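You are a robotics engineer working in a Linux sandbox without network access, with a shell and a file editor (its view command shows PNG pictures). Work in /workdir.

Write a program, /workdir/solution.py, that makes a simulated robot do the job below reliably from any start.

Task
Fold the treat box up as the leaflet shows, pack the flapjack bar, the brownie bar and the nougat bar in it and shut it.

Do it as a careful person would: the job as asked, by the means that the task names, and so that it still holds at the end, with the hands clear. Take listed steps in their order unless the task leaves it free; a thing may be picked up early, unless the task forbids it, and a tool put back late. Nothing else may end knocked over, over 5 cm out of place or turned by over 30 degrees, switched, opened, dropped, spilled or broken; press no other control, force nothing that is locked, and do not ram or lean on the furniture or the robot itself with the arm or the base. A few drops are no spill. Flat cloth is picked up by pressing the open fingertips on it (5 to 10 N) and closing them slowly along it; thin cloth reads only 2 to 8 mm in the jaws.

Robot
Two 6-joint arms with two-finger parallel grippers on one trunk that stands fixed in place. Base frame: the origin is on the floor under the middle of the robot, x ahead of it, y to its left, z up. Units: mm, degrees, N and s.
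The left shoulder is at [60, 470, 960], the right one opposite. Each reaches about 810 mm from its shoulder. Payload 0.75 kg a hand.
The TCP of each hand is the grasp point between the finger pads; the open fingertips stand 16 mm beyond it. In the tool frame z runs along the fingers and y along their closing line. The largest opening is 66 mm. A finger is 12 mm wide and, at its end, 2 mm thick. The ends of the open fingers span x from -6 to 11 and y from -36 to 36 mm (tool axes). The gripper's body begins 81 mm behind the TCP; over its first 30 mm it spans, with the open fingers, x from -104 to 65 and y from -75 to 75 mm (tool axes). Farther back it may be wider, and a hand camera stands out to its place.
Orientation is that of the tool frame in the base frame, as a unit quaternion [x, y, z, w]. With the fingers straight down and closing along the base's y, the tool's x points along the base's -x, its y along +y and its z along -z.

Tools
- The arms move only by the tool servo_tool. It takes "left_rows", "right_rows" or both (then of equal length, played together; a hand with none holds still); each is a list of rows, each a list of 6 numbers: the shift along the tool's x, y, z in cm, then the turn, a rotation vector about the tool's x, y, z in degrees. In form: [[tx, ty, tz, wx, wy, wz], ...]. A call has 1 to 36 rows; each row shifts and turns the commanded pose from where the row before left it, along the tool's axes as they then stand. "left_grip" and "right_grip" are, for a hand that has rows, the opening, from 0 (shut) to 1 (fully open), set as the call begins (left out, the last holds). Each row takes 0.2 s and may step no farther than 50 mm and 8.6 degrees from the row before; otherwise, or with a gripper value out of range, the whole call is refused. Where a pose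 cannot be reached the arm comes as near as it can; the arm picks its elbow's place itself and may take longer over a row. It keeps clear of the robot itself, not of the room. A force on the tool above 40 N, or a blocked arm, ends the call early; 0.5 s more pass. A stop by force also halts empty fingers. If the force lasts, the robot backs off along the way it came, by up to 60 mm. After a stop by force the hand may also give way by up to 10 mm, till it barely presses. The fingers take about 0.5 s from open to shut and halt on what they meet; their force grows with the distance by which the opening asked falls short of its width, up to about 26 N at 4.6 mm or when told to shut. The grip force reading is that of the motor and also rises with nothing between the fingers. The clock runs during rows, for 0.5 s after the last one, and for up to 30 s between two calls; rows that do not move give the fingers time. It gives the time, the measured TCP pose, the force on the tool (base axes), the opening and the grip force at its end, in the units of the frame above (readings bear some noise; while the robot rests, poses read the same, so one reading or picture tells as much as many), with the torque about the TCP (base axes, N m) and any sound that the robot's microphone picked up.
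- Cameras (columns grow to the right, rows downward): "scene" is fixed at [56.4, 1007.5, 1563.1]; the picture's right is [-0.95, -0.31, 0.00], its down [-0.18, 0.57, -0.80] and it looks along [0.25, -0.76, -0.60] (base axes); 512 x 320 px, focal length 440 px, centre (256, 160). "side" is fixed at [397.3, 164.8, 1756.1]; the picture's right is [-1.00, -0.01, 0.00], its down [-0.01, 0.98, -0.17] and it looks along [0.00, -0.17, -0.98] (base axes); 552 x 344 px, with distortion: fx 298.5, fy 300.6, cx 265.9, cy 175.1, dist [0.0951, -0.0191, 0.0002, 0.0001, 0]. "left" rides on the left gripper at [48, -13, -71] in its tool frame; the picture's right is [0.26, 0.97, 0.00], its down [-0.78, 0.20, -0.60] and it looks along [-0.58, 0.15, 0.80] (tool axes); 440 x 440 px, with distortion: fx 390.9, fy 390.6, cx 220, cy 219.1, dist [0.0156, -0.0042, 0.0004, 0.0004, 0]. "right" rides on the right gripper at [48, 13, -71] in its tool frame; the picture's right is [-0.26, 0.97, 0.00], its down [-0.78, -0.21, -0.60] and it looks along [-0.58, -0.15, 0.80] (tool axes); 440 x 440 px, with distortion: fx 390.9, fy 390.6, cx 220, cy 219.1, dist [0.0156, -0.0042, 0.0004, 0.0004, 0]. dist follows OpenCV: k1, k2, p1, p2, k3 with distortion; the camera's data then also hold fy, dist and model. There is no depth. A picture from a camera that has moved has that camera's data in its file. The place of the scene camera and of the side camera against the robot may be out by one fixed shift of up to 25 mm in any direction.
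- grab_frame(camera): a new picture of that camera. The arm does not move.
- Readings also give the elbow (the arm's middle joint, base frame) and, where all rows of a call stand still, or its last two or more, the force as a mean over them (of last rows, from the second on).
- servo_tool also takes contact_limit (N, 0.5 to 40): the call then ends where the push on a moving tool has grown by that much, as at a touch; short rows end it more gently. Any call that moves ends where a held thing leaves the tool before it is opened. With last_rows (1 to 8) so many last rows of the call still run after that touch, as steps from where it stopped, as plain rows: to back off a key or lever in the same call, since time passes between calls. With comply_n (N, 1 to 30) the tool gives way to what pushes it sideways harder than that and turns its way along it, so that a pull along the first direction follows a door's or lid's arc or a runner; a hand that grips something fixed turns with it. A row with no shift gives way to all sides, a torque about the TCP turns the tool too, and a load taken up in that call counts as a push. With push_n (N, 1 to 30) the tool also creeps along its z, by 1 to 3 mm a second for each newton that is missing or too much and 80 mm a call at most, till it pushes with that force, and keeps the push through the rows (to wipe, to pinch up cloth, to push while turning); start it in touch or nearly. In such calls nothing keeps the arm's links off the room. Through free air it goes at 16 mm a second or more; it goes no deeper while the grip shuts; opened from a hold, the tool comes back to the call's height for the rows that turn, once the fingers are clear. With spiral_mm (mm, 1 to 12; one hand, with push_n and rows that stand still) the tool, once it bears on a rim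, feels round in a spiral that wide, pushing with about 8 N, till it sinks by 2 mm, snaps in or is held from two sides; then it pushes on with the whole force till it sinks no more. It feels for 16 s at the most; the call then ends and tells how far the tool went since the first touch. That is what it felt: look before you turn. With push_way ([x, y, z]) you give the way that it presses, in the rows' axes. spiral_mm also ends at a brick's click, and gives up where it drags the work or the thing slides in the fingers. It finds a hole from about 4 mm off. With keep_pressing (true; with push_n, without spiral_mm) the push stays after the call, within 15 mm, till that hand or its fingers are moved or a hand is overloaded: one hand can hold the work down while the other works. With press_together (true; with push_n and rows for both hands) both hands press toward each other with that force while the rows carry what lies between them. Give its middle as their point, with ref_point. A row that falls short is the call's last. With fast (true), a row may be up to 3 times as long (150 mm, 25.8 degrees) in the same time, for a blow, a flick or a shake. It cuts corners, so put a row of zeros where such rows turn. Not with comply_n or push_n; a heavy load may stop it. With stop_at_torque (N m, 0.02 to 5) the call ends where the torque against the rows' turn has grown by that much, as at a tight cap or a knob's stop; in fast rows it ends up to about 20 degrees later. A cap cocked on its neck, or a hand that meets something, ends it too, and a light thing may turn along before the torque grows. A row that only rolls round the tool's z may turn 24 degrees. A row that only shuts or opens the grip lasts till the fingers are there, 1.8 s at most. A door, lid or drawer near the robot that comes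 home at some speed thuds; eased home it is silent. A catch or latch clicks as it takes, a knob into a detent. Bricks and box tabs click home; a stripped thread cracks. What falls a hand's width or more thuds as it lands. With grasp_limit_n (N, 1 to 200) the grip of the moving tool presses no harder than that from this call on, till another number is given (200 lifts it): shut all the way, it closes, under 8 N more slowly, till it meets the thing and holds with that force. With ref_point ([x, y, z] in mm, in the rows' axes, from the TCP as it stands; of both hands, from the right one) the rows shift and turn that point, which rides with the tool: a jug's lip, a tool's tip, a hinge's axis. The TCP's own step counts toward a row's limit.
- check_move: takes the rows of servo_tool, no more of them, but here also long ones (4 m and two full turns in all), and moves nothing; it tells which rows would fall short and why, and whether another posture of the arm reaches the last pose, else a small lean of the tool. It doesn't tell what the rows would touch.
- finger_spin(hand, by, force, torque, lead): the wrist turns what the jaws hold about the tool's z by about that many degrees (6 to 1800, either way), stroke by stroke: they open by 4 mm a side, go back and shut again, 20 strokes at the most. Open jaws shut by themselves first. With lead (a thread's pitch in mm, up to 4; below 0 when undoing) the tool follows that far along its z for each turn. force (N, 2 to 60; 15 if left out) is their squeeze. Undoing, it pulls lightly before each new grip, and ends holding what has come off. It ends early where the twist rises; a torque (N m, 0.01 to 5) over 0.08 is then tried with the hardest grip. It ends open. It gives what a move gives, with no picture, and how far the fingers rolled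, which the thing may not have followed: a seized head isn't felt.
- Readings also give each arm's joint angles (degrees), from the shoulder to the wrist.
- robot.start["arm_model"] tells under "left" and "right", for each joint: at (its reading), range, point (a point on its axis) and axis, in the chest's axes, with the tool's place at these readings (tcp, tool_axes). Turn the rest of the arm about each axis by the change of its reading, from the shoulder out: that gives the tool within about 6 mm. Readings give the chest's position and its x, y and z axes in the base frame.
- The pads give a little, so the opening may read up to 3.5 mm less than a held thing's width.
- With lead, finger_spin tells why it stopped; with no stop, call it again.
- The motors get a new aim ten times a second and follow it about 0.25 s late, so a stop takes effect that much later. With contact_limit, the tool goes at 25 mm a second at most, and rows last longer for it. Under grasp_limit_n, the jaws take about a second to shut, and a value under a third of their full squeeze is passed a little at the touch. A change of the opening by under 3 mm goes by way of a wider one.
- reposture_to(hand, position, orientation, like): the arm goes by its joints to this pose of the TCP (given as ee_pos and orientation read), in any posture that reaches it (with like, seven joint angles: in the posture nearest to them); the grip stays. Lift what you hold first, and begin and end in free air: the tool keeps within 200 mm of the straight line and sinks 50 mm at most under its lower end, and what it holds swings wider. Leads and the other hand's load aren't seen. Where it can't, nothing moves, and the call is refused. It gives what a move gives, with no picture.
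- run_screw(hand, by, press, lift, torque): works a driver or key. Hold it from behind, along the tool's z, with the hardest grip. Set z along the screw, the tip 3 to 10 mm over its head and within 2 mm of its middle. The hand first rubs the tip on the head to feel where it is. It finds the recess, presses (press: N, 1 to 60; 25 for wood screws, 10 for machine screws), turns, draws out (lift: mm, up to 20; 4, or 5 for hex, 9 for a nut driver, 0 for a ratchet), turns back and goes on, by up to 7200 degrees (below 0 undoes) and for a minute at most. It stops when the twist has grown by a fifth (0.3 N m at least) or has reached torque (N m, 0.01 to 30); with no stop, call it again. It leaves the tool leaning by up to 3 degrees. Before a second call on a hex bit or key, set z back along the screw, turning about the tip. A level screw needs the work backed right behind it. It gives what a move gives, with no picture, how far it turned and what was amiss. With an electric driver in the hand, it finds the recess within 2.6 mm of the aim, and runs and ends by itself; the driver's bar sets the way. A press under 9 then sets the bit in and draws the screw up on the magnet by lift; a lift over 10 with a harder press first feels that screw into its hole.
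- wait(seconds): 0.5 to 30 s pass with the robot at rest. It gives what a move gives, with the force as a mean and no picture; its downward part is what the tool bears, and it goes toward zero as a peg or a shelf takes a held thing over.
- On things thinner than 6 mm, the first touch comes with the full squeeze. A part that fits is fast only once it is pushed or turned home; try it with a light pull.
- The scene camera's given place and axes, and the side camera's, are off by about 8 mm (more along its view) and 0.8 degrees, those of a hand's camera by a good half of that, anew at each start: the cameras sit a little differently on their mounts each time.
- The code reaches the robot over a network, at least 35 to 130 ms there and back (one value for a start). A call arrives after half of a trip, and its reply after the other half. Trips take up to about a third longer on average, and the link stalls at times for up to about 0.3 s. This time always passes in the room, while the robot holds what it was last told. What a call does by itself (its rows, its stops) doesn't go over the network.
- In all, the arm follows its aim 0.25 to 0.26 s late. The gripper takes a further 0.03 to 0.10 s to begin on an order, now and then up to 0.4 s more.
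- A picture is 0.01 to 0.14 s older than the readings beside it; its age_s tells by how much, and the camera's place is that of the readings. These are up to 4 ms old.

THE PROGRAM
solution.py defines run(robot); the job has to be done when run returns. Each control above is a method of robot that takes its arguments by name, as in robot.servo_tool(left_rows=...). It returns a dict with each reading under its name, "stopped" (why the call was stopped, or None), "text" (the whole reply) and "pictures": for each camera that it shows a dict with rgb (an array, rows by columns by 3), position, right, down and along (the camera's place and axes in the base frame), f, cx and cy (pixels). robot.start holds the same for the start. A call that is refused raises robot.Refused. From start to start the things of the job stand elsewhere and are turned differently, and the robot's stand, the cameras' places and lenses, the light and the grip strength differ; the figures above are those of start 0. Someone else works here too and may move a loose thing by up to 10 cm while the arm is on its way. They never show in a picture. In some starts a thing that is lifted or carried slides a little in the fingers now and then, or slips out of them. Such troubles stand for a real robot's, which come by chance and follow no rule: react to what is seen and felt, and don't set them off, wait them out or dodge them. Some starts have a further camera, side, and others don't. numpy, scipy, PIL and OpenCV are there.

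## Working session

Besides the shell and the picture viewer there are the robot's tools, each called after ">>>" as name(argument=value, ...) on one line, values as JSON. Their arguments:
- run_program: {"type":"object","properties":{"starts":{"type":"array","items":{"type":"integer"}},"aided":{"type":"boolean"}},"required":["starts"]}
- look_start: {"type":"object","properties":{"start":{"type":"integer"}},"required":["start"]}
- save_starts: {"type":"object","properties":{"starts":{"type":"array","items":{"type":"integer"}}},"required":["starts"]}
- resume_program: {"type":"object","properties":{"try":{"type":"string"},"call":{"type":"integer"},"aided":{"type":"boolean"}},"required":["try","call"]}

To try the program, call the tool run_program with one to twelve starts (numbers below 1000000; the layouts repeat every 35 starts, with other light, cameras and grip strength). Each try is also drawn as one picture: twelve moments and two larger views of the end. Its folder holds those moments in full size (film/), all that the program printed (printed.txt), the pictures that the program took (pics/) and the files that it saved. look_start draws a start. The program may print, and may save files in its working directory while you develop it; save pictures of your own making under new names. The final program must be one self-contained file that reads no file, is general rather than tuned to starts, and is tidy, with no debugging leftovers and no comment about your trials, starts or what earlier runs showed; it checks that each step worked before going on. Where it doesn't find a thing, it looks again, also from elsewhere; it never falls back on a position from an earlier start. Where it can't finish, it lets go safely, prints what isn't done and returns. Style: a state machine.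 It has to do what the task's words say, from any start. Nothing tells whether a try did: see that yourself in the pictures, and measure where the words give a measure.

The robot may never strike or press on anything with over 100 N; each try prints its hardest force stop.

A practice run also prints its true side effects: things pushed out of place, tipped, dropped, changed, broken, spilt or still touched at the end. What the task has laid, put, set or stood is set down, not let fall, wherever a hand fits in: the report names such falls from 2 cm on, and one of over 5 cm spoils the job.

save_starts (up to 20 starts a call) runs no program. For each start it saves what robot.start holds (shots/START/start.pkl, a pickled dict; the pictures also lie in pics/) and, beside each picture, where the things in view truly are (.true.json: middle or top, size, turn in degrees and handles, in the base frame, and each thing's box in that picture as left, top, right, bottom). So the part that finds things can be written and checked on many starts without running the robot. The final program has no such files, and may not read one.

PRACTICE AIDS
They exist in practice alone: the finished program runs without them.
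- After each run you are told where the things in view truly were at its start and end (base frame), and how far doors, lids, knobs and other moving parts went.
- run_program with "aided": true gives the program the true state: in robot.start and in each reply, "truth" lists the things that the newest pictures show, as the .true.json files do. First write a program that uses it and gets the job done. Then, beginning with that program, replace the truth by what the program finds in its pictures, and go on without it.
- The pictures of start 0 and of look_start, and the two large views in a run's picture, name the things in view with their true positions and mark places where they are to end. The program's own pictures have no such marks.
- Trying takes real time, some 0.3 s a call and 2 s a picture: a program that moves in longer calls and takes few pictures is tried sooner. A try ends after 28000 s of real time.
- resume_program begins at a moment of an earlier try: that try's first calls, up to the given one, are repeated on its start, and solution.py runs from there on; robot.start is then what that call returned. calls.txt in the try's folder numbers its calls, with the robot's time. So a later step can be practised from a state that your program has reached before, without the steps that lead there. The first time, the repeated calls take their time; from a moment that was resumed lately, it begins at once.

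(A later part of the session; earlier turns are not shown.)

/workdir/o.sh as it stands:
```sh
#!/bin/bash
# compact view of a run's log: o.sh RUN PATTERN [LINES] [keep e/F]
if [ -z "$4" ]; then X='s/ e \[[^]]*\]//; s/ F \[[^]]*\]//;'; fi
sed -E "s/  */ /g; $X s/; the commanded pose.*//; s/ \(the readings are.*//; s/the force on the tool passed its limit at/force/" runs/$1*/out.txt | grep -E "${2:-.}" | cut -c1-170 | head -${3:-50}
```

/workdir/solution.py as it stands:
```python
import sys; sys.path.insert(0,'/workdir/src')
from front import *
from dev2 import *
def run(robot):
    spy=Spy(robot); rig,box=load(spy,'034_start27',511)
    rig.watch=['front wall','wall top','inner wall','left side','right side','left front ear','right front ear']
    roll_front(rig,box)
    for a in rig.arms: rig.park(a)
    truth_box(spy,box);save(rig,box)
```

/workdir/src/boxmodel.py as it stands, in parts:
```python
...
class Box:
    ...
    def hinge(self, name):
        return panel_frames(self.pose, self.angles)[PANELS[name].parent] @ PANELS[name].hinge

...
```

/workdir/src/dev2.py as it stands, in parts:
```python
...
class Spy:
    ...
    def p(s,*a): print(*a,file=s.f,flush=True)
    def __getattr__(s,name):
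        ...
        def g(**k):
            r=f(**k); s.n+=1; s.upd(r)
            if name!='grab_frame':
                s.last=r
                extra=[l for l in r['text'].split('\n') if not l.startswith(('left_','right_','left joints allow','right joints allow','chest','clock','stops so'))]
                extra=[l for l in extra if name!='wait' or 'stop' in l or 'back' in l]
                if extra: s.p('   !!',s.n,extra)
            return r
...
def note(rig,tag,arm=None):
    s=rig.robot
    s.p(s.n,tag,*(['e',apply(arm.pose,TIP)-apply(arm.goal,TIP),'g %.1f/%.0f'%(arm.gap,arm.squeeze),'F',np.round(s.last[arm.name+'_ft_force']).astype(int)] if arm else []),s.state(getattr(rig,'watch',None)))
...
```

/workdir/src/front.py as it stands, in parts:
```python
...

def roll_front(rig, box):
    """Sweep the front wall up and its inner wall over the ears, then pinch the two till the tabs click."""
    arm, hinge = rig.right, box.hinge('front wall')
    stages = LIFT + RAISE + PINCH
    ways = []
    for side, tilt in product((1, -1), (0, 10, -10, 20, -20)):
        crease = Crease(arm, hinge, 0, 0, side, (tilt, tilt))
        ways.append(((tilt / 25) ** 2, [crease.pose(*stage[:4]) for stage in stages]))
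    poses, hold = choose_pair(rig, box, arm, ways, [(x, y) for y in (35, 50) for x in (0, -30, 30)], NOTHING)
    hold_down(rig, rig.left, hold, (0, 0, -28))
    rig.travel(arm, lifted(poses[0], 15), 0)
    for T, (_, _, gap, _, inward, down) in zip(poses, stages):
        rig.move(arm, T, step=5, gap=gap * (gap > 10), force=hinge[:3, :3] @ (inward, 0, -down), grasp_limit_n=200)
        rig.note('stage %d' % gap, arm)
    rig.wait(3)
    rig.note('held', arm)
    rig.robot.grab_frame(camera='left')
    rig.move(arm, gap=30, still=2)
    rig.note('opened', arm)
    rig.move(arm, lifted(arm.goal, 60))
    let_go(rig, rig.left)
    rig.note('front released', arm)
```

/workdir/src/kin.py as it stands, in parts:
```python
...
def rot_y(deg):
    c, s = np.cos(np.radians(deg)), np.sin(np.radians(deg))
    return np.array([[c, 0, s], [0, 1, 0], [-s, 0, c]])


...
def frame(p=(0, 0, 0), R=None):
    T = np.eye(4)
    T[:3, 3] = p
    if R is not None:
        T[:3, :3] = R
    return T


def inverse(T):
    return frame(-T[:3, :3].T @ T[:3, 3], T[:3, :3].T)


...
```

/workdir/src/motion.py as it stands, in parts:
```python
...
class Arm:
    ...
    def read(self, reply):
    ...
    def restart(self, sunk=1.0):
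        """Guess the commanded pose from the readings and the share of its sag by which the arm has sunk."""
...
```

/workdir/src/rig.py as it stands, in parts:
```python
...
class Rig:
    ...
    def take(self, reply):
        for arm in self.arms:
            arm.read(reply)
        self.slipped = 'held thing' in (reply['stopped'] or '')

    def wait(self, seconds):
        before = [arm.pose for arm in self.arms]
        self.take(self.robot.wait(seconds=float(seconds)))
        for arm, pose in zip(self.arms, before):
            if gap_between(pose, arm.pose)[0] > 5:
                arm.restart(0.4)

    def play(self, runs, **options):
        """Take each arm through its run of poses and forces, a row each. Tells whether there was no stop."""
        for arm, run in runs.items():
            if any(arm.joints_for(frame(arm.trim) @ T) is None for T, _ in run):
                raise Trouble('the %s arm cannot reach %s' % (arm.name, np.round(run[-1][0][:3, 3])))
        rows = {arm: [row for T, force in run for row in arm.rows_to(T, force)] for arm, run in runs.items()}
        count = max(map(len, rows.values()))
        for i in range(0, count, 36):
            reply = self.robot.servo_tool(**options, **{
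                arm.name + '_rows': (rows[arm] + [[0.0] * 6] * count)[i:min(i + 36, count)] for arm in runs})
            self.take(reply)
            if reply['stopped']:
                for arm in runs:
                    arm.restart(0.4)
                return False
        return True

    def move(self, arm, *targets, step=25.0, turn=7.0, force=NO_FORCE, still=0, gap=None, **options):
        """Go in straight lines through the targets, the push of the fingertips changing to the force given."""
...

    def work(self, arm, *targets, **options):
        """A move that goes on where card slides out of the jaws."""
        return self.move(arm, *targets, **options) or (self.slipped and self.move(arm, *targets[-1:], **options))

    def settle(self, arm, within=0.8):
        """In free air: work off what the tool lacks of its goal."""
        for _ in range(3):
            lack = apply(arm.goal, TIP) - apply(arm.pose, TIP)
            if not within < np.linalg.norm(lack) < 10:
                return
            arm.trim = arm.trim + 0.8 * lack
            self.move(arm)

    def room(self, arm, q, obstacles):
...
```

>>> resume_program(try="034_start27", call=511, aided=true)

```text
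start 27: the program ran to its end; ended at 1021 s after 36 calls; force stops 0; side effects: none; picture: runs/036_start27/film.png
truly, at the start (base frame, mm): treat box middle [447.0, 51.0, 741.0], turned 0.0 degrees; flapjack bar middle [320.0, -190.0, 750.0], turned -71.0 degrees; treat box inside top [447.0, 52.0, 743.0], turned 0.0 degrees; brownie bar middle [450.0, -221.0, 750.0], turned -124.0 degrees; nougat bar middle [565.0, -273.0, 749.0], turned -108.0 degrees; treat box left side middle [326.0, 51.0, 741.0], turned to 0.0 degrees (shut 90.0, open 0.0); treat box left front ear middle [325.0, -61.0, 741.0], turned to -0.0 degrees (shut 90.0, open 0.0); treat box front wall middle [446.0, -60.0, 741.0], turned to -0.0 degrees (shut 90.0, open 0.0); treat box wall top middle [446.0, -88.0, 741.0], turned to -0.0 degrees (shut 90.0, open 0.0); treat box left back ear middle [327.0, 161.0, 741.0], turned to 0.0 degrees (shut 90.0, open 0.0); treat box inner wall middle [446.0, -114.0, 741.0], turned to 0.0 degrees (shut 90.0, open 0.0); treat box back wall middle [447.0, 161.0, 741.0], turned to -0.0 degrees (shut 90.0, open 0.0); treat box right side middle [567.0, 50.0, 741.0], turned to 0.0 degrees (shut 90.0, open 0.0); treat box right front ear middle [566.0, -63.0, 741.0], turned to -0.0 degrees (shut 90.0, open 0.0); treat box left lid wing middle [337.0, 271.0, 741.0], turned to 0.0 degrees (shut 90.0, open 0.0); treat box right back ear middle [568.0, 160.0, 741.0], turned to 0.0 degrees (shut 90.0, open 0.0)
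truly, at the end (base frame, mm): treat box middle [424.0, 76.0, 742.0], turned 1.0 degrees; flapjack bar middle [317.0, -192.0, 750.0], turned -68.0 degrees; treat box inside top [424.0, 78.0, 743.0], turned 1.0 degrees; brownie bar middle [450.0, -221.0, 750.0], turned -124.0 degrees; nougat bar middle [565.0, -273.0, 749.0], turned -108.0 degrees; thumb screw middle [465.0, 465.0, 763.0], turned 90.0 degrees; treat box lid flap middle [417.0, 372.0, 761.0], turned to 95.2 degrees (shut 90.0, open 0.0); thumb screw middle [525.0, 465.0, 763.0], turned 90.0 degrees; treat box right lid wing middle [510.0, 298.0, 760.0], turned to 91.6 degrees (shut 90.0, open 0.0); treat box lid middle [419.0, 292.0, 741.0], turned to 0.0 degrees (shut 90.0, open 0.0); treat box left lid wing middle [327.0, 293.0, 760.0], turned to 91.0 degrees (shut 90.0, open 0.0); parts pad middle [465.0, 540.0, 750.0], turned -90.0 degrees; camera cover middle [493.0, 570.0, 755.0], turned -90.0 degrees; face plate middle [390.0, 570.0, 761.0], turned -90.0 degrees; treat box right back ear middle [491.0, 162.0, 765.0], turned to 87.4 degrees (shut 90.0, open 0.0); treat box back wall middle [422.0, 187.0, 742.0], turned to -0.0 degrees (shut 90.0, open 0.0)
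truly, parts that move: treat box left side turns from 90 (shut) to 0 (open) degrees: 0 at the start, 0 to 90.6 on the way, 85.8 at the end; treat box left front ear turns from 90 (shut) to 0 (open) degrees: -0 at the start, -0 to 95.8 on the way, 87.5 at the end; treat box front wall turns from 90 (shut) to 0 (open) degrees: -0 at the start, -0.1 to 90.6 on the way, 50.9 at the end; treat box wall top turns from 90 (shut) to 0 (open) degrees: -0 at the start, -0 to 97.9 on the way, 55.9 at the end; treat box left back ear turns from 90 (shut) to 0 (open) degrees: 0 at the start, 0 to 88.1 on the way, 87.8 at the end; treat box inner wall turns from 90 (shut) to 0 (open) degrees: 0 at the start, -0.1 to 62.4 on the way, 34.3 at the end; treat box back wall turns from 90 (shut) to 0 (open) degrees: -0 at the start, -0 to 1.4 on the way, -0 at the end; treat box right side turns from 90 (shut) to 0 (open) degrees: 0 at the start, 0 to 91.9 on the way, 90.7 at the end
```

```bash
cd /workdir; ./o.sh 036 "." 70 1 | tail -n +8
```

```text
523 stage 0 e [ 4.9 -6.2 0.6] g 0.0/23 F [ 2 -2 7] [422, 59] 1 L=86 R=92 LF=87 RF=87 F=-0 T=55 I=10
524 stage 0 e [ 4.3 -0.2 1.5] g 0.0/24 F [ -5 -10 5] [422, 59] 1 L=86 R=92 LF=87 RF=87 F=6 T=68 I=9
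525 stage 0 e [ 3.3 -1.2 -0.9] g 0.0/24 F [ 8 3 -5] [422, 59] 1 L=86 R=92 LF=87 RF=87 F=16 T=70 I=9
526 stage 0 e [ 2.6 -1.1 -0.9] g 0.0/24 F [ 1 -5 -4] [422, 59] 1 L=86 R=91 LF=87 RF=87 F=27 T=72 I=9
527 stage 54 e [1.6 3. 3.2] g 53.6/0 F [ 2 -1 6] [422, 59] 1 L=86 R=91 LF=87 RF=88 F=45 T=73 I=8
528 stage 54 e [ 1.5 0.7 -0.3] g 53.5/0 F [-8 -8 4] [422, 60] 1 L=86 R=91 LF=87 RF=88 F=57 T=76 I=8
529 stage 54 e [ 1.5 2. -0. ] g 53.5/0 F [-7 -8 4] [422, 60] 1 L=86 R=91 LF=88 RF=89 F=80 T=65 I=6
530 stage 54 e [-1. 2.5 -1.6] g 53.8/0 F [ -8 -10 5] [422, 60] 1 L=86 R=91 LF=95 RF=90 F=90 T=69 I=7
531 stage 48 e [-0.7 1. -2.7] g 47.9/0 F [-6 -9 5] [422, 60] 1 L=88 R=91 LF=96 RF=91 F=91 T=82 I=9
532 stage 42 e [-0.1 1.7 -2.3] g 40.5/1 F [ -8 -11 6] [422, 60] 1 L=90 R=91 LF=94 RF=91 F=91 T=96 I=10
533 stage 35 e [ 0. 2.2 -1.4] g 34.9/6 F [ -7 -11 4] [422, 60] 1 L=91 R=91 LF=93 RF=91 F=90 T=98 I=24
 !! 534 ['stopped in row 2 (right hand): the held thing left the tool
534 stage 27 e [0. 0. 0.] g 29.2/5 F [ 7 10 2] [422, 60] 1 L=91 R=91 LF=92 RF=91 F=90 T=98 I=37
 !! 535 ['stopped in row 2 (right hand): the held thing left the tool
535 stage 19 e [0. 0. 0.] g 32.6/1 F [1 1 1] [424, 59] 2 L=90 R=91 LF=89 RF=90 F=87 T=88 I=44
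536 stage 12 e [-0.9 8.5 7.4] g 15.5/19 F [-5 -8 2] [423, 64] 1 tilt1 L=90 R=91 LF=90 RF=90 F=89 T=97 I=62
537 stage 9 e [-1.5 8.4 6.8] g 15.7/19 F [ 7 10 -2] [422, 62] 1 tilt1 L=90 R=91 LF=90 RF=90 F=89 T=97 I=62
538 held e [-2.1 7.8 7. ] g 15.7/18 F [ 5 6 -3] [422, 62] 1 tilt1 L=90 R=91 LF=90 RF=90 F=89 T=97 I=62
540 opened e [-1.3 6.7 14.4] g 30.8/0 F [10 14 0] [422, 60] 1 L=89 R=91 LF=89 RF=89 F=83 T=78 I=44
542 front released e [ 4.7 10. 28.2] g 30.6/0 F [-2 -1 4] [424, 76] 1 L=86 R=91 LF=88 RF=88 F=51 T=56 I=34
543 UNEXPECTED up [ 0.6 -1.5 0.1 -0. -0.7 -0.2] [ -45.7 31.2 84. -4.7 58.2 -130. ] e [ 7.5 -0.1 13. ] g 65.5/0 F [ 2 -2 -17] [424, 76] 1 L=86 R=91 LF=88 RF=88 F=51 T=56 I
544 UNEXPECTED [ 1.4 -2.4 0.6 -2.2 -0.3 1. ] [-10.6 2.6 85.6 -2.2 74.7 1. ] e [-4.1 3.5 15.9] g 65.5/0 F [ 5 -1 1] [424, 76] 1 L=86 R=91 LF=88 RF=88 F=51 T=56 I=34
## checkpoint 547
```

```bash
cd /workdir; python3 - <<'EOF'
s=open('src/front.py').read()
a=s.index("PINCH = "); b=s.index("def roll_front")
s=s[:a]+"""PINCH = [(gap * np.cos(np.radians(lean)) - 2, lean, gap, outer - gap * np.sin(np.radians(lean)), 2, 4)
         for lean, gap, outer in ((-33, 49, 23), (-24, 43, 22), (-14, 36, 20), (-6, 28, 17), (-2, 21, 13), (0, 9, 11))]


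"""+s[b:]
s=s.replace("rig.move(arm, T, step=5, gap=gap * (gap > 10), force=hinge[:3, :3] @ (inward, 0, -down), grasp_limit_n=200)","rig.work(arm, T, step=5, gap=gap * (gap > 10), force=hinge[:3, :3] @ (inward, 0, -down))")
open('src/front.py','w').write(s)
s=open('src/rig.py').read()
s=s.replace("""                for arm in runs:
                    arm.restart(0.4)""","""                for arm in runs:
                    arm.restart(0.05)""")
open('src/rig.py','w').write(s)
EOF
```

```text
(no output)
```

>>> resume_program(try="034_start27", call=511, aided=true)

```text
start 27: the program ran to its end; ended at 1020 s after 37 calls; force stops 0; side effects: none; picture: runs/037_start27/film.png
truly, at the start (base frame, mm): treat box middle [447.0, 51.0, 741.0], turned 0.0 degrees; flapjack bar middle [320.0, -190.0, 750.0], turned -71.0 degrees; treat box inside top [447.0, 52.0, 743.0], turned 0.0 degrees; brownie bar middle [450.0, -221.0, 750.0], turned -124.0 degrees; nougat bar middle [565.0, -273.0, 749.0], turned -108.0 degrees; treat box left side middle [326.0, 51.0, 741.0], turned to 0.0 degrees (shut 90.0, open 0.0); treat box left front ear middle [325.0, -61.0, 741.0], turned to -0.0 degrees (shut 90.0, open 0.0); treat box front wall middle [446.0, -60.0, 741.0], turned to -0.0 degrees (shut 90.0, open 0.0); treat box wall top middle [446.0, -88.0, 741.0], turned to -0.0 degrees (shut 90.0, open 0.0); treat box left back ear middle [327.0, 161.0, 741.0], turned to 0.0 degrees (shut 90.0, open 0.0); treat box inner wall middle [446.0, -114.0, 741.0], turned to 0.0 degrees (shut 90.0, open 0.0); treat box back wall middle [447.0, 161.0, 741.0], turned to -0.0 degrees (shut 90.0, open 0.0); treat box right side middle [567.0, 50.0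, 741.0], turned to 0.0 degrees (shut 90.0, open 0.0); treat box right front ear middle [566.0, -63.0, 741.0], turned to -0.0 degrees (shut 90.0, open 0.0); treat box left lid wing middle [337.0, 271.0, 741.0], turned to 0.0 degrees (shut 90.0, open 0.0); treat box right back ear middle [568.0, 160.0, 741.0], turned to 0.0 degrees (shut 90.0, open 0.0)
truly, at the end (base frame, mm): treat box middle [423.0, 56.0, 742.0], turned 1.0 degrees; flapjack bar middle [317.0, -192.0, 750.0], turned -68.0 degrees; treat box inside top [423.0, 58.0, 743.0], turned 1.0 degrees; brownie bar middle [450.0, -221.0, 750.0], turned -124.0 degrees; nougat bar middle [565.0, -273.0, 749.0], turned -108.0 degrees; thumb screw middle [465.0, 465.0, 763.0], turned 90.0 degrees; thumb screw middle [525.0, 465.0, 763.0], turned 90.0 degrees; treat box lid flap middle [418.0, 352.0, 761.0], turned to 95.3 degrees (shut 90.0, open 0.0); treat box right lid wing middle [511.0, 277.0, 760.0], turned to 91.6 degrees (shut 90.0, open 0.0); treat box lid middle [420.0, 272.0, 741.0], turned to 0.0 degrees (shut 90.0, open 0.0); parts pad middle [465.0, 540.0, 750.0], turned -90.0 degrees; treat box left lid wing middle [328.0, 274.0, 760.0], turned to 91.0 degrees (shut 90.0, open 0.0); camera cover middle [493.0, 570.0, 755.0], turned -90.0 degrees; face plate middle [390.0, 570.0, 761.0], turned -90.0 degrees; treat box right back ear middle [491.0, 141.0, 765.0], turned to 87.4 degrees (shut 90.0, open 0.0); treat box back wall middle [421.0, 167.0, 742.0], turned to -0.0 degrees (shut 90.0, open 0.0)
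truly, parts that move: treat box left side turns from 90 (shut) to 0 (open) degrees: 0 at the start, 0 to 90.7 on the way, 85.8 at the end; treat box left front ear turns from 90 (shut) to 0 (open) degrees: -0 at the start, -0 to 97.5 on the way, 87.5 at the end; treat box front wall turns from 90 (shut) to 0 (open) degrees: -0 at the start, -0 to 90.6 on the way, 50.7 at the end; treat box wall top turns from 90 (shut) to 0 (open) degrees: -0 at the start, -0 to 98.4 on the way, 56.1 at the end; treat box left back ear turns from 90 (shut) to 0 (open) degrees: 0 at the start, 0 to 88.1 on the way, 87.8 at the end; treat box inner wall turns from 90 (shut) to 0 (open) degrees: 0 at the start, -0.1 to 64.2 on the way, 35.2 at the end; treat box back wall turns from 90 (shut) to 0 (open) degrees: -0 at the start, -0 to 0.2 on the way, -0 at the end; treat box right side turns from 90 (shut) to 0 (open) degrees: 0 at the start, 0 to 91.9 on the way, 90.6 at the end
```

```bash
cd /workdir; ./o.sh 037 "." 70 1 | tail -n +14
```

```text
529 stage 54 e [2.3 1.5 0. ] g 53.5/0 F [-6 -8 4] [424, 57] 1 L=86 R=91 LF=87 RF=88 F=65 T=83 I=7
530 stage 54 e [ 2.3 0.4 -1.1] g 54.2/2 F [ -7 -11 6] [424, 57] 1 L=86 R=91 LF=97 RF=90 F=90 T=70 I=5
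531 stage 49 e [ 2.7 -0.7 -1.6] g 49.1/1 F [-6 -7 5] [424, 57] 1 L=88 R=91 LF=98 RF=91 F=91 T=81 I=7
532 stage 43 e [ 2.8 -0.9 -0.9] g 41.0/5 F [ -8 -12 6] [424, 57] 1 L=90 R=91 LF=94 RF=90 F=90 T=96 I=9
533 stage 36 e [ 3.4 -0. 1. ] g 36.5/2 F [ -9 -13 7] [424, 57] 1 L=91 R=91 LF=92 RF=90 F=90 T=98 I=21
 !! 534 ['stopped in row 2 (right hand): the held thing left the tool
 !! 535 ['stopped in row 1 (right hand): the held thing left the tool
535 stage 28 e [0. 0. 0.] g 29.0/2 F [-1 -2 2] [425, 60] 1 L=90 R=91 LF=90 RF=90 F=88 T=95 I=40
 !! 536 ['stopped in row 3 (right hand): the held thing left the tool
537 stage 21 e [ 2.6 5.7 14. ] g 20.0/6 F [ -9 -13 1] [424, 65] 1 L=90 R=91 LF=90 RF=90 F=88 T=97 I=51
538 stage 9 e [ 2. 11. 16.7] g 14.9/27 F [-1 -2 3] [424, 66] 1 L=90 R=91 LF=90 RF=90 F=89 T=95 I=64
539 held e [ 2. 10.7 16.7] g 14.9/27 F [0 0 1] [424, 66] 1 L=90 R=91 LF=90 RF=90 F=89 T=95 I=64
541 opened e [ 1.3 7.6 16.6] g 30.1/1 F [-5 -5 0] [424, 57] 1 L=90 R=91 LF=89 RF=90 F=87 T=86 I=50
543 front released e [ 3.7 5.4 16.8] g 29.9/0 F [-1 -1 -4] [423, 56] 1 L=86 R=91 LF=88 RF=88 F=51 T=56 I=35
544 UNEXPECTED up [ 0.2 -2.9 -1.3 -1.2 1.1 0.1] [-37.3 40.4 65.2 -17.7 79.2 -69.2] e [ 5.6 -7.1 34.4] g 65.5/0 F [-1 -1 -5] [423, 56] 1 L=86 R=91 LF=88 RF=88 F=51 T=56 I=
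## checkpoint 548
```

```bash
cd /workdir; python3 - <<'EOF'
s=open('src/front.py').read()
a=s.index("PINCH = "); b=s.index("def roll_front")
s=s[:a]+"""PINCH = [(gap * np.cos(np.radians(lean)) - 2, lean, gap, 13 - gap * np.sin(np.radians(lean)), 2, 5)
         for lean, gap in ((-38, 54), (-25, 43), (-16, 33), (-8, 22), (0, 12))]


"""+s[b:]
a=s.index("    for T, (_, _, gap"); b=s.index("    rig.wait(3)")
s=s[:a]+"""    for T, (_, _, gap, _, inward, down) in zip(poses[:-3], stages):
        rig.work(arm, T, step=5, gap=gap, force=hinge[:3, :3] @ (inward, 0, -down))
        rig.note('stage %d' % gap, arm)
    rig.work(arm, *poses[-3:], turn=9, gap=0, grasp_limit_n=8, force=(0, 0, -4), still=2)
    rig.note('pinched', arm)
    rig.move(arm, gap=0, grasp_limit_n=200, force=(0, 0, -2), still=4)
    rig.note('hard', arm)
"""+s[b:]
open('src/front.py','w').write(s)
s=open('src/rig.py').read()
s=s.replace("arm.restart(0.05)","arm.restart()")
open('src/rig.py','w').write(s)
EOF
```

```text
(no output)
```

>>> resume_program(try="034_start27", call=511, aided=true)

```text
start 27: the program ran to its end; ended at 1018 s after 34 calls; force stops 0; side effects: none; picture: runs/038_start27/film.png
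truly, at the start (base frame, mm): treat box middle [447.0, 51.0, 741.0], turned 0.0 degrees; flapjack bar middle [320.0, -190.0, 750.0], turned -71.0 degrees; treat box inside top [447.0, 52.0, 743.0], turned 0.0 degrees; brownie bar middle [450.0, -221.0, 750.0], turned -124.0 degrees; nougat bar middle [565.0, -273.0, 749.0], turned -108.0 degrees; treat box left side middle [326.0, 51.0, 741.0], turned to 0.0 degrees (shut 90.0, open 0.0); treat box left front ear middle [325.0, -61.0, 741.0], turned to -0.0 degrees (shut 90.0, open 0.0); treat box front wall middle [446.0, -60.0, 741.0], turned to -0.0 degrees (shut 90.0, open 0.0); treat box wall top middle [446.0, -88.0, 741.0], turned to -0.0 degrees (shut 90.0, open 0.0); treat box left back ear middle [327.0, 161.0, 741.0], turned to 0.0 degrees (shut 90.0, open 0.0); treat box inner wall middle [446.0, -114.0, 741.0], turned to 0.0 degrees (shut 90.0, open 0.0); treat box back wall middle [447.0, 161.0, 741.0], turned to -0.0 degrees (shut 90.0, open 0.0); treat box right side middle [567.0, 50.0, 741.0], turned to 0.0 degrees (shut 90.0, open 0.0); treat box right front ear middle [566.0, -63.0, 741.0], turned to -0.0 degrees (shut 90.0, open 0.0); treat box left lid wing middle [337.0, 271.0, 741.0], turned to 0.0 degrees (shut 90.0, open 0.0); treat box right back ear middle [568.0, 160.0, 741.0], turned to 0.0 degrees (shut 90.0, open 0.0)
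truly, at the end (base frame, mm): treat box middle [427.0, 51.0, 742.0], turned 1.0 degrees; flapjack bar middle [317.0, -192.0, 750.0], turned -68.0 degrees; treat box inside top [427.0, 53.0, 743.0], turned 1.0 degrees; brownie bar middle [450.0, -221.0, 750.0], turned -124.0 degrees; nougat bar middle [565.0, -273.0, 749.0], turned -108.0 degrees; thumb screw middle [465.0, 465.0, 763.0], turned 90.0 degrees; thumb screw middle [525.0, 465.0, 763.0], turned 90.0 degrees; treat box lid flap middle [421.0, 347.0, 761.0], turned to 95.2 degrees (shut 90.0, open 0.0); treat box right lid wing middle [514.0, 272.0, 760.0], turned to 91.6 degrees (shut 90.0, open 0.0); treat box lid middle [423.0, 267.0, 741.0], turned to 0.0 degrees (shut 90.0, open 0.0); parts pad middle [465.0, 540.0, 750.0], turned -90.0 degrees; treat box left lid wing middle [331.0, 268.0, 760.0], turned to 91.0 degrees (shut 90.0, open 0.0); camera cover middle [493.0, 570.0, 755.0], turned -90.0 degrees; face plate middle [390.0, 570.0, 761.0], turned -90.0 degrees; treat box right back ear middle [494.0, 137.0, 765.0], turned to 87.3 degrees (shut 90.0, open 0.0); treat box back wall middle [425.0, 162.0, 742.0], turned to -0.0 degrees (shut 90.0, open 0.0)
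truly, parts that move: treat box left side turns from 90 (shut) to 0 (open) degrees: 0 at the start, 0 to 90.6 on the way, 85.8 at the end; treat box left front ear turns from 90 (shut) to 0 (open) degrees: -0 at the start, -0 to 96.8 on the way, 87.6 at the end; treat box front wall turns from 90 (shut) to 0 (open) degrees: -0 at the start, -0 to 90.5 on the way, 50.3 at the end; treat box wall top turns from 90 (shut) to 0 (open) degrees: -0 at the start, -0 to 97.8 on the way, 55.5 at the end; treat box left back ear turns from 90 (shut) to 0 (open) degrees: 0 at the start, 0 to 88.1 on the way, 87.7 at the end; treat box inner wall turns from 90 (shut) to 0 (open) degrees: 0 at the start, -0.1 to 85.1 on the way, 43.4 at the end; treat box back wall turns from 90 (shut) to 0 (open) degrees: -0 at the start, -0 to 0.2 on the way, -0 at the end; treat box right side turns from 90 (shut) to 0 (open) degrees: 0 at the start, 0 to 91.9 on the way, 90.6 at the end
```

```bash
cd /workdir; ./o.sh 038 "." 70 1 | tail -n +14
```

```text
529 stage 54 e [2.1 1.4 0.5] g 53.5/0 F [-6 -8 4] [424, 57] 1 L=86 R=91 LF=87 RF=89 F=70 T=78 I=7
530 stage 54 e [ 0.9 0.4 -2.4] g 54.4/2 F [ -5 -10 5] [424, 57] 1 L=86 R=91 LF=97 RF=90 F=90 T=71 I=6
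531 stage 54 e [ 0.8 -0.1 -3. ] g 54.4/3 F [-7 -8 7] [424, 57] 1 L=89 R=91 LF=97 RF=90 F=90 T=87 I=9
 !! 532 ['stopped in row 2 (right hand): the held thing left the tool
533 stage 43 e [-6. 1.3 -5.5] g 41.8/6 F [-4 -6 4] [424, 59] 1 L=90 R=91 LF=90 RF=90 F=89 T=98 I=28
 !! 534 ['stopped in row 6 (right hand): the held thing left the tool
535 pinched e [-3.7 2.9 -1.9] g 22.7/8 F [ -9 -12 4] [425, 56] 1 L=90 R=91 LF=90 RF=90 F=89 T=97 I=61
536 hard e [-2.7 3.5 -1.8] g 20.0/24 F [-3 -4 2] [426, 57] 1 L=89 R=91 LF=90 RF=90 F=89 T=89 I=73
537 held e [-1.8 3.7 -1.8] g 17.3/26 F [1 0 2] [427, 59] 1 L=89 R=91 LF=90 RF=90 F=89 T=82 I=85
539 opened e [-1.5 2.4 -1.7] g 30.1/1 F [-6 -7 2] [427, 53] 1 L=89 R=91 LF=89 RF=90 F=88 T=81 I=72
541 front released e [-1.5 0.7 3.6] g 30.1/0 F [-1 -1 -4] [427, 51] 1 L=86 R=91 LF=88 RF=88 F=50 T=56 I=43
542 UNEXPECTED up [ 0.2 -2.6 -1.9 -1.2 1.6 0.2] [-37.3 40.7 64.6 -17.7 79.7 -69.1] e [ 6.1 -7.5 34.9] g 65.5/0 F [-1 0 -4] [427, 51] 1 L=86 R=91 LF=88 RF=88 F=50 T=56 I=4
## checkpoint 545
```

```bash
cd /workdir; python3 - <<'EOF'
s=open('src/front.py').read()
s=s.replace("np.sin(np.radians(lean)), 2, 5)","np.sin(np.radians(lean)), 7, 4)").replace("force=(0, 0, -4), still=2","force=hinge[:3, :3] @ (7, 0, -3), still=2").replace("force=(0, 0, -2), still=4","force=hinge[:3, :3] @ (3, 0, 0), still=4")
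s=s.replace("""    rig.wait(3)
    rig.note('held', arm)
""","""    for _ in range(5):
        rig.wait(3)
        rig.note('held', arm)
""")
open('src/front.py','w').write(s)
s=open('src/rig.py').read()
s=s.replace("""                for arm in runs:
                    arm.restart()""","""                for arm in self.arms:
                    arm.restart()""")
a=s.index("    def work("); b=s.index("    def settle(")
s=s[:a]+'''    def work(self, arm, *targets, **options):
        """A move that goes on where card slides in the jaws. Such a stop also ends the other hand's push."""
        other = self.other(arm)
        pose, force = other.goal, other.force
        for _ in range(3):
            if self.move(arm, *targets, **options):
                return True
            if not self.slipped or (force.any() and not self.move(other, pose, force=force)):
                break
            targets = targets[-1:]
        return False

'''+s[b:]
open('src/rig.py','w').write(s)
s=open('src/dev2.py').read()
s=s.replace("'stop' in l or 'back' in l]","'stop' in l or 'back' in l or 'ound' in l or 'click' in l]")
open('src/dev2.py','w').write(s)
EOF
```

```text
(no output)
```

>>> resume_program(try="034_start27", call=511, aided=true)

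```text
start 27: the program ran to its end; ended at 1032 s after 38 calls; force stops 0; side effects: none; picture: runs/039_start27/film.png
truly, at the start (base frame, mm): treat box middle [447.0, 51.0, 741.0], turned 0.0 degrees; flapjack bar middle [320.0, -190.0, 750.0], turned -71.0 degrees; treat box inside top [447.0, 52.0, 743.0], turned 0.0 degrees; brownie bar middle [450.0, -221.0, 750.0], turned -124.0 degrees; nougat bar middle [565.0, -273.0, 749.0], turned -108.0 degrees; treat box left side middle [326.0, 51.0, 741.0], turned to 0.0 degrees (shut 90.0, open 0.0); treat box left front ear middle [325.0, -61.0, 741.0], turned to -0.0 degrees (shut 90.0, open 0.0); treat box front wall middle [446.0, -60.0, 741.0], turned to -0.0 degrees (shut 90.0, open 0.0); treat box wall top middle [446.0, -88.0, 741.0], turned to -0.0 degrees (shut 90.0, open 0.0); treat box left back ear middle [327.0, 161.0, 741.0], turned to 0.0 degrees (shut 90.0, open 0.0); treat box inner wall middle [446.0, -114.0, 741.0], turned to 0.0 degrees (shut 90.0, open 0.0); treat box back wall middle [447.0, 161.0, 741.0], turned to -0.0 degrees (shut 90.0, open 0.0); treat box right side middle [567.0, 50.0, 741.0], turned to 0.0 degrees (shut 90.0, open 0.0); treat box right front ear middle [566.0, -63.0, 741.0], turned to -0.0 degrees (shut 90.0, open 0.0); treat box left lid wing middle [337.0, 271.0, 741.0], turned to 0.0 degrees (shut 90.0, open 0.0); treat box right back ear middle [568.0, 160.0, 741.0], turned to 0.0 degrees (shut 90.0, open 0.0)
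truly, at the end (base frame, mm): treat box middle [424.0, 61.0, 742.0], turned 1.0 degrees; flapjack bar middle [317.0, -192.0, 750.0], turned -68.0 degrees; treat box inside top [424.0, 63.0, 743.0], turned 1.0 degrees; brownie bar middle [450.0, -221.0, 750.0], turned -124.0 degrees; nougat bar middle [565.0, -273.0, 749.0], turned -108.0 degrees; thumb screw middle [465.0, 465.0, 763.0], turned 90.0 degrees; thumb screw middle [525.0, 465.0, 763.0], turned 90.0 degrees; treat box lid flap middle [417.0, 357.0, 761.0], turned to 95.3 degrees (shut 90.0, open 0.0); treat box right lid wing middle [510.0, 283.0, 760.0], turned to 91.6 degrees (shut 90.0, open 0.0); treat box lid middle [419.0, 278.0, 741.0], turned to 0.0 degrees (shut 90.0, open 0.0); treat box left lid wing middle [327.0, 278.0, 760.0], turned to 91.0 degrees (shut 90.0, open 0.0); parts pad middle [465.0, 540.0, 750.0], turned -90.0 degrees; camera cover middle [493.0, 570.0, 755.0], turned -90.0 degrees; face plate middle [390.0, 570.0, 761.0], turned -90.0 degrees; treat box right back ear middle [491.0, 147.0, 765.0], turned to 87.6 degrees (shut 90.0, open 0.0); treat box back wall middle [421.0, 172.0, 742.0], turned to -0.0 degrees (shut 90.0, open 0.0)
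truly, parts that move: treat box left side turns from 90 (shut) to 0 (open) degrees: 0 at the start, 0 to 90.5 on the way, 85.7 at the end; treat box left front ear turns from 90 (shut) to 0 (open) degrees: -0 at the start, -0 to 97.1 on the way, 87.5 at the end; treat box front wall turns from 90 (shut) to 0 (open) degrees: -0 at the start, -0.1 to 90.5 on the way, 51.1 at the end; treat box wall top turns from 90 (shut) to 0 (open) degrees: -0 at the start, -0 to 98.4 on the way, 56.2 at the end; treat box left back ear turns from 90 (shut) to 0 (open) degrees: 0 at the start, 0 to 88.1 on the way, 88 at the end; treat box inner wall turns from 90 (shut) to 0 (open) degrees: 0 at the start, -0.1 to 67.5 on the way, 38 at the end; treat box back wall turns from 90 (shut) to 0 (open) degrees: -0 at the start, -0 to 0.2 on the way, -0 at the end; treat box right side turns from 90 (shut) to 0 (open) degrees: 0 at the start, 0 to 91.9 on the way, 90.6 at the end
```

```bash
cd /workdir; ./o.sh 039 "." 70 1 | tail -n +14
```

```text
529 stage 54 e [2. 1.6 0.3] g 53.5/0 F [-8 -9 3] [424, 57] 1 L=86 R=91 LF=87 RF=88 F=64 T=81 I=10
530 stage 54 e [ 2. 0.5 -0.9] g 54.4/2 F [ -7 -12 6] [424, 57] 1 L=86 R=91 LF=96 RF=90 F=90 T=67 I=8
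531 stage 54 e [2.4 0.2 0.7] g 54.5/2 F [ -6 -13 8] [424, 57] 1 L=88 R=91 LF=97 RF=90 F=90 T=80 I=10
 !! 532 ['stopped in row 2 (right hand): the held thing left the tool
534 stage 43 e [3. 1.4 1.8] g 43.6/2 F [-4 -8 6] [425, 59] 1 L=90 R=91 LF=91 RF=90 F=90 T=98 I=14
535 pinched e [-5.2 10.8 3.7] g 31.3/6 F [ -6 -13 5] [425, 59] 1 L=90 R=91 LF=90 RF=90 F=90 T=98 I=43
536 hard e [-4.9 6. 3.2] g 20.0/29 F [2 1 7] [425, 59] 1 L=90 R=91 LF=90 RF=90 F=90 T=97 I=61
537 held e [-4.8 5.8 3. ] g 19.8/28 F [1 1 7] [425, 60] 1 L=90 R=91 LF=90 RF=90 F=89 T=97 I=62
538 held e [-4.7 5.8 3.4] g 19.4/28 F [ -6 -10 6] [425, 60] 1 L=90 R=91 LF=90 RF=90 F=89 T=96 I=63
539 held e [-4.7 5.7 3. ] g 19.3/27 F [ -7 -10 6] [425, 60] 1 L=90 R=91 LF=90 RF=90 F=89 T=95 I=64
540 held e [-4.6 5.8 3.2] g 19.1/27 F [-6 -9 5] [425, 60] 1 L=90 R=91 LF=90 RF=90 F=89 T=94 I=66
541 held e [-4.2 5.5 3.2] g 18.9/26 F [-5 -8 6] [426, 60] 1 L=90 R=91 LF=90 RF=90 F=89 T=93 I=67
543 opened e [-4.8 8.4 3.2] g 30.1/0 F [3 6 4] [426, 60] 1 L=89 R=91 LF=90 RF=90 F=88 T=90 I=59
545 front released e [-3. 0.6 1.6] g 29.9/0 F [-1 -1 -3] [424, 61] 1 L=86 R=91 LF=88 RF=88 F=51 T=56 I=38
## checkpoint 549
```

```bash
cd /workdir; python3 - <<'EOF'
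s=open('src/front.py').read()
a=s.index("    for T, (_, _, gap"); b=s.index("    rig.robot.grab_frame")
s=s[:a]+"""    for T, (_, _, gap, _, inward, down) in zip(poses[:-4], stages):
        rig.work(arm, T, step=5, gap=gap, force=hinge[:3, :3] @ (inward, 0, -down))
        rig.note('stage %d' % gap, arm)
    rig.work(arm, *poses[-4:], turn=7, gap=0, grasp_limit_n=10, force=hinge[:3, :3] @ (2, 0, -4), still=2)
    rig.note('pinched', arm)
    rig.move(arm, gap=0, grasp_limit_n=200, still=4)
    rig.note('hard', arm)
    pivot = hinge @ frame([6, 0, 14])
    for rock in (-6, -12, -18, -24, -12, 0, 6):
        rig.work(arm, pivot @ frame(R=rot_y(rock)) @ inverse(pivot) @ poses[-1], turn=2, still=2)
        rig.note('rock %d' % rock, arm)
"""+s[b:]
s=s.replace("np.sin(np.radians(lean)), 7, 4)","np.sin(np.radians(lean)), 3, 6)")
open('src/front.py','w').write(s)
EOF
```

```text
(no output)
```

>>> resume_program(try="034_start27", call=511, aided=true)

```text
start 27: the program ran to its end; ended at 1024 s after 37 calls; force stops 0; side effects: none; picture: runs/040_start27/film.png
truly, at the start (base frame, mm): treat box middle [447.0, 51.0, 741.0], turned 0.0 degrees; flapjack bar middle [320.0, -190.0, 750.0], turned -71.0 degrees; treat box inside top [447.0, 52.0, 743.0], turned 0.0 degrees; brownie bar middle [450.0, -221.0, 750.0], turned -124.0 degrees; nougat bar middle [565.0, -273.0, 749.0], turned -108.0 degrees; treat box left side middle [326.0, 51.0, 741.0], turned to 0.0 degrees (shut 90.0, open 0.0); treat box left front ear middle [325.0, -61.0, 741.0], turned to -0.0 degrees (shut 90.0, open 0.0); treat box front wall middle [446.0, -60.0, 741.0], turned to -0.0 degrees (shut 90.0, open 0.0); treat box wall top middle [446.0, -88.0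, 741.0], turned to -0.0 degrees (shut 90.0, open 0.0); treat box left back ear middle [327.0, 161.0, 741.0], turned to 0.0 degrees (shut 90.0, open 0.0); treat box inner wall middle [446.0, -114.0, 741.0], turned to 0.0 degrees (shut 90.0, open 0.0); treat box back wall middle [447.0, 161.0, 741.0], turned to -0.0 degrees (shut 90.0, open 0.0); treat box right side middle [567.0, 50.0, 741.0], turned to 0.0 degrees (shut 90.0, open 0.0); treat box right front ear middle [566.0, -63.0, 741.0], turned to -0.0 degrees (shut 90.0, open 0.0); treat box left lid wing middle [337.0, 271.0, 741.0], turned to 0.0 degrees (shut 90.0, open 0.0); treat box right back ear middle [568.0, 160.0, 741.0], turned to 0.0 degrees (shut 90.0, open 0.0)
truly, at the end (base frame, mm): treat box middle [424.0, 58.0, 741.0], turned 1.0 degrees; flapjack bar middle [317.0, -192.0, 750.0], turned -68.0 degrees; treat box inside top [424.0, 60.0, 743.0], turned 1.0 degrees; brownie bar middle [450.0, -221.0, 750.0], turned -124.0 degrees; nougat bar middle [565.0, -273.0, 749.0], turned -108.0 degrees; thumb screw middle [465.0, 465.0, 763.0], turned 90.0 degrees; thumb screw middle [525.0, 465.0, 763.0], turned 90.0 degrees; treat box lid flap middle [418.0, 354.0, 761.0], turned to 95.3 degrees (shut 90.0, open 0.0); treat box right lid wing middle [511.0, 279.0, 760.0], turned to 91.6 degrees (shut 90.0, open 0.0); treat box lid middle [420.0, 274.0, 742.0], turned to -0.1 degrees (shut 90.0, open 0.0); treat box left lid wing middle [328.0, 276.0, 760.0], turned to 91.0 degrees (shut 90.0, open 0.0); parts pad middle [465.0, 540.0, 750.0], turned -90.0 degrees; camera cover middle [493.0, 570.0, 755.0], turned -90.0 degrees; face plate middle [390.0, 570.0, 761.0], turned -90.0 degrees; treat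 box right back ear middle [491.0, 144.0, 765.0], turned to 87.6 degrees (shut 90.0, open 0.0); treat box back wall middle [422.0, 169.0, 742.0], turned to 0.1 degrees (shut 90.0, open 0.0)
truly, parts that move: treat box left side turns from 90 (shut) to 0 (open) degrees: 0 at the start, 0 to 90.6 on the way, 88.7 at the end; treat box left front ear turns from 90 (shut) to 0 (open) degrees: -0 at the start, -0 to 96.8 on the way, 89.6 at the end; treat box front wall turns from 90 (shut) to 0 (open) degrees: -0 at the start, -0 to 90.5 on the way, 89.5 at the end; treat box wall top turns from 90 (shut) to 0 (open) degrees: -0 at the start, -0 to 98 on the way, 77.9 at the end; treat box left back ear turns from 90 (shut) to 0 (open) degrees: 0 at the start, 0 to 88.1 on the way, 88 at the end; treat box inner wall turns from 90 (shut) to 0 (open) degrees: 0 at the start, -0.1 to 102.9 on the way, 101.1 at the end; treat box back wall turns from 90 (shut) to 0 (open) degrees: -0 at the start, -0 to 0.2 on the way, 0.1 at the end; treat box right side turns from 90 (shut) to 0 (open) degrees: 0 at the start, 0 to 91.9 on the way, 90.6 at the end
```

```bash
cd /workdir; ./o.sh 040 "." 70 1 | tail -n +14
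```

```text
529 stage 54 e [2.5 1.7 0.3] g 53.5/0 F [-6 -8 4] [424, 57] 1 L=86 R=91 LF=87 RF=88 F=65 T=83 I=7
530 stage 54 e [ 2.1 0.2 -1.2] g 54.2/2 F [ -6 -11 6] [424, 57] 1 L=86 R=91 LF=96 RF=90 F=90 T=70 I=5
531 stage 54 e [ 1.7 -0.3 -4. ] g 54.2/2 F [-6 -8 7] [424, 57] 1 L=90 R=91 LF=97 RF=90 F=90 T=88 I=9
532 pinched e [-1.3 7.2 0.1] g 26.8/4 F [1 0 6] [424, 57] 1 L=91 R=91 LF=92 RF=90 F=90 T=98 I=52
533 hard e [-0.7 4.3 -0.1] g 21.2/29 F [-11 -14 3] [424, 57] 1 L=90 R=91 LF=90 RF=90 F=90 T=97 I=61
534 rock -6 e [-0.6 1.9 1.4] g 16.4/24 F [ 8 9 -1] [424, 57] 1 L=89 R=91 LF=90 RF=90 F=89 T=82 I=84
535 rock -12 e [-0.5 0.3 2.1] g 13.1/30 F [6 6 3] [424, 57] 1 L=89 R=91 LF=90 RF=90 F=89 T=72 I=100
536 rock -18 e [-0.3 1. 2.5] g 14.8/30 F [7 8 2] [424, 57] 1 L=89 R=91 LF=90 RF=90 F=89 T=69 I=103
537 rock -24 e [-0.1 2.1 2.4] g 18.5/30 F [7 9 1] [424, 57] 1 L=89 R=91 LF=90 RF=90 F=89 T=67 I=99
538 rock -12 e [-0.5 0.5 1.8] g 13.9/30 F [-10 -12 9] [424, 57] 1 L=89 R=91 LF=90 RF=90 F=89 T=74 I=97
539 rock 0 e [-0.1 0.3 0.7] g 12.4/30 F [-13 -17 4] [424, 57] 1 L=88 R=91 LF=91 RF=90 F=90 T=70 I=103
540 rock 6 e [ 0.4 -1.9 -0.1] g 9.2/30 F [-15 -20 6] [424, 57] 1 L=89 R=91 LF=90 RF=90 F=90 T=78 I=103
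542 opened e [ 2.3 1.2 -0.7] g 30.1/0 F [-11 -14 2] [425, 57] 1 L=89 R=91 LF=90 RF=90 F=90 T=78 I=101
544 front released e [ 0.5 -0.2 -2.6] g 30.1/0 F [ 1 0 -4] [424, 58] 1 L=89 R=91 LF=90 RF=90 F=90 T=78 I=101
## checkpoint 548
```

```bash
cd /workdir; sed -i 's/for rock in (-6, -12, -18, -24, -12, 0, 6):/for rock in (-7, -14, 0, 6, 10, 14, 18, 4):/' src/front.py; cat >> solution.py <<'EOF'
    spy.p(list(spy.last.keys())); spy.p(spy.last['text'][-300:])
EOF
```

```text
(no output)
```

>>> resume_program(try="034_start27", call=511, aided=true)

```text
start 27: the program crashed; ended at 1007 s after 26 calls; force stops 0; side effects: treat box is still touched; treat box front is still touched; treat box inner is still touched; picture: runs/041_start27/film.png
truly, at the start (base frame, mm): treat box middle [447.0, 51.0, 741.0], turned 0.0 degrees; flapjack bar middle [320.0, -190.0, 750.0], turned -71.0 degrees; treat box inside top [447.0, 52.0, 743.0], turned 0.0 degrees; brownie bar middle [450.0, -221.0, 750.0], turned -124.0 degrees; nougat bar middle [565.0, -273.0, 749.0], turned -108.0 degrees; treat box left side middle [326.0, 51.0, 741.0], turned to 0.0 degrees (shut 90.0, open 0.0); treat box left front ear middle [325.0, -61.0, 741.0], turned to -0.0 degrees (shut 90.0, open 0.0); treat box front wall middle [446.0, -60.0, 741.0], turned to -0.0 degrees (shut 90.0, open 0.0); treat box wall top middle [446.0, -88.0, 741.0], turned to -0.0 degrees (shut 90.0, open 0.0); treat box left back ear middle [327.0, 161.0, 741.0], turned to 0.0 degrees (shut 90.0, open 0.0); treat box inner wall middle [446.0, -114.0, 741.0], turned to 0.0 degrees (shut 90.0, open 0.0); treat box back wall middle [447.0, 161.0, 741.0], turned to -0.0 degrees (shut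 90.0, open 0.0); treat box right side middle [567.0, 50.0, 741.0], turned to 0.0 degrees (shut 90.0, open 0.0); treat box right front ear middle [566.0, -63.0, 741.0], turned to -0.0 degrees (shut 90.0, open 0.0); treat box left lid wing middle [337.0, 271.0, 741.0], turned to 0.0 degrees (shut 90.0, open 0.0); treat box right back ear middle [568.0, 160.0, 741.0], turned to 0.0 degrees (shut 90.0, open 0.0)
truly, at the end (base frame, mm): treat box middle [424.0, 57.0, 741.0], turned 1.0 degrees; flapjack bar middle [317.0, -192.0, 750.0], turned -68.0 degrees; treat box inside top [424.0, 59.0, 743.0], turned 1.0 degrees; brownie bar middle [450.0, -221.0, 750.0], turned -124.0 degrees; nougat bar middle [565.0, -273.0, 749.0], turned -108.0 degrees; treat box inner wall middle [426.0, -23.0, 767.0], turned to 102.8 degrees (shut 90.0, open 0.0); treat box front wall middle [426.0, -29.0, 766.0], turned to 90.5 degrees (shut 90.0, open 0.0); treat box wall top middle [426.0, -25.0, 790.0], turned to 77.6 degrees (shut 90.0, open 0.0); treat box back wall middle [422.0, 168.0, 741.0], turned to 0.2 degrees (shut 90.0, open 0.0); treat box right front ear middle [493.0, -25.0, 765.0], turned to 90.0 degrees (shut 90.0, open 0.0); treat box left front ear middle [358.0, -27.0, 766.0], turned to 90.0 degrees (shut 90.0, open 0.0); treat box right back ear middle [492.0, 143.0, 765.0], turned to 87.6 degrees (shut 90.0, open 0.0); treat box left back ear middle [353.0, 140.0, 766.0], turned to 88.0 degrees (shut 90.0, open 0.0); treat box right side middle [520.0, 59.0, 766.0], turned to 90.7 degrees (shut 90.0, open 0.0); treat box left side middle [327.0, 55.0, 766.0], turned to 88.7 degrees (shut 90.0, open 0.0); treat box lid middle [420.0, 273.0, 742.0], turned to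 -0.2 degrees (shut 90.0, open 0.0)
truly, parts that move: treat box left side turns from 90 (shut) to 0 (open) degrees: 0 at the start, 0 to 90.6 on the way, 88.7 at the end; treat box left front ear turns from 90 (shut) to 0 (open) degrees: -0 at the start, -0 to 96.7 on the way, 90 at the end; treat box front wall turns from 90 (shut) to 0 (open) degrees: -0 at the start, -0 to 90.5 on the way, 90.5 at the end; treat box wall top turns from 90 (shut) to 0 (open) degrees: -0 at the start, -0 to 98 on the way, 77.6 at the end; treat box left back ear turns from 90 (shut) to 0 (open) degrees: 0 at the start, 0 to 88.1 on the way, 88 at the end; treat box inner wall turns from 90 (shut) to 0 (open) degrees: 0 at the start, -0.1 to 105.9 on the way, 102.8 at the end; treat box back wall turns from 90 (shut) to 0 (open) degrees: -0 at the start, -0 to 0.2 on the way, 0.2 at the end; treat box right side turns from 90 (shut) to 0 (open) degrees: 0 at the start, 0 to 91.9 on the way, 90.7 at the end
Traceback (most recent call last):
  File "solution.py", line 7, in run
    roll_front(rig,box)
    ~~~~~~~~~~^^^^^^^^^
  File "/workdir/src/front.py", line 34, in roll_front
    rig.work(arm, pivot @ frame(R=rot_y(rock)) @ inverse(pivot) @ poses[-1], turn=2, still=2)
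    ~~~~~~~~^^^^^^^^^^^^^^^^^^^^^^^^^^^^^^^^^^^^^^^^^^^^^^^^^^^^^^^^^^^^^^^^^^^^^^^^^^^^^^^^^
  File "/workdir/src/rig.py", line 83, in work
    if self.move(arm, *targets, **options):
       ~~~~~~~~~^^^^^^^^^^^^^^^^^^^^^^^^^^
  File "/workdir/src/rig.py", line 76, in move
    return self.play({arm: [(T, arm.force + change * min(1, (i + 1) / ramp)) for i, T in enumerate(poses)]}, **options)
           ~~~~~~~~~^^^^^^^^^^^^^^^^^^^^^^^^^^^^^^^^^^^^^^^^^^^^^^^^^^^^^^^^^^^^^^^^^^^^^^^^^^^^^^^^^^^^^^^^^^^^^^^^^^^
  File "/workdir/src/rig.py", line 50, in play
    raise Trouble('the %s arm cannot reach %s' % (arm.name, np.round(run[-1][0][:3, 3])))
motion.Trouble: the right arm cannot reach [427. -22. 772.]
```

```bash
cd /workdir; ./o.sh 041 "." 70 1 | tail -n +17; grep -a "clock'" runs/041*/out.txt | cut -c1-700
```

```text
532 pinched e [-0.9 6.2 -1. ] g 24.8/6 F [3 2 6] [424, 57] 1 L=91 R=91 LF=91 RF=90 F=90 T=98 I=56
533 hard e [-0.9 4.3 -1.6] g 21.6/28 F [-10 -13 1] [424, 57] 1 L=90 R=91 LF=90 RF=90 F=89 T=97 I=62
534 rock -7 e [-0.9 0.7 0.2] g 13.7/26 F [ 5 5 -2] [424, 57] 1 L=89 R=91 LF=90 RF=90 F=89 T=74 I=97
535 rock -14 e [-0.6 -0. 0.7] g 13.0/25 F [ 9 10 0] [424, 57] 1 L=89 R=91 LF=90 RF=90 F=90 T=69 I=106
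536 rock 0 e [-0.3 -0.8 -1.2] g 11.0/19 F [-12 -16 2] [424, 57] 1 L=88 R=91 LF=90 RF=90 F=90 T=70 I=106
537 rock 6 e [ 0.3 -2.1 -1.5] g 9.2/30 F [-14 -20 4] [424, 57] 1 L=89 R=91 LF=90 RF=90 F=90 T=78 I=103
```

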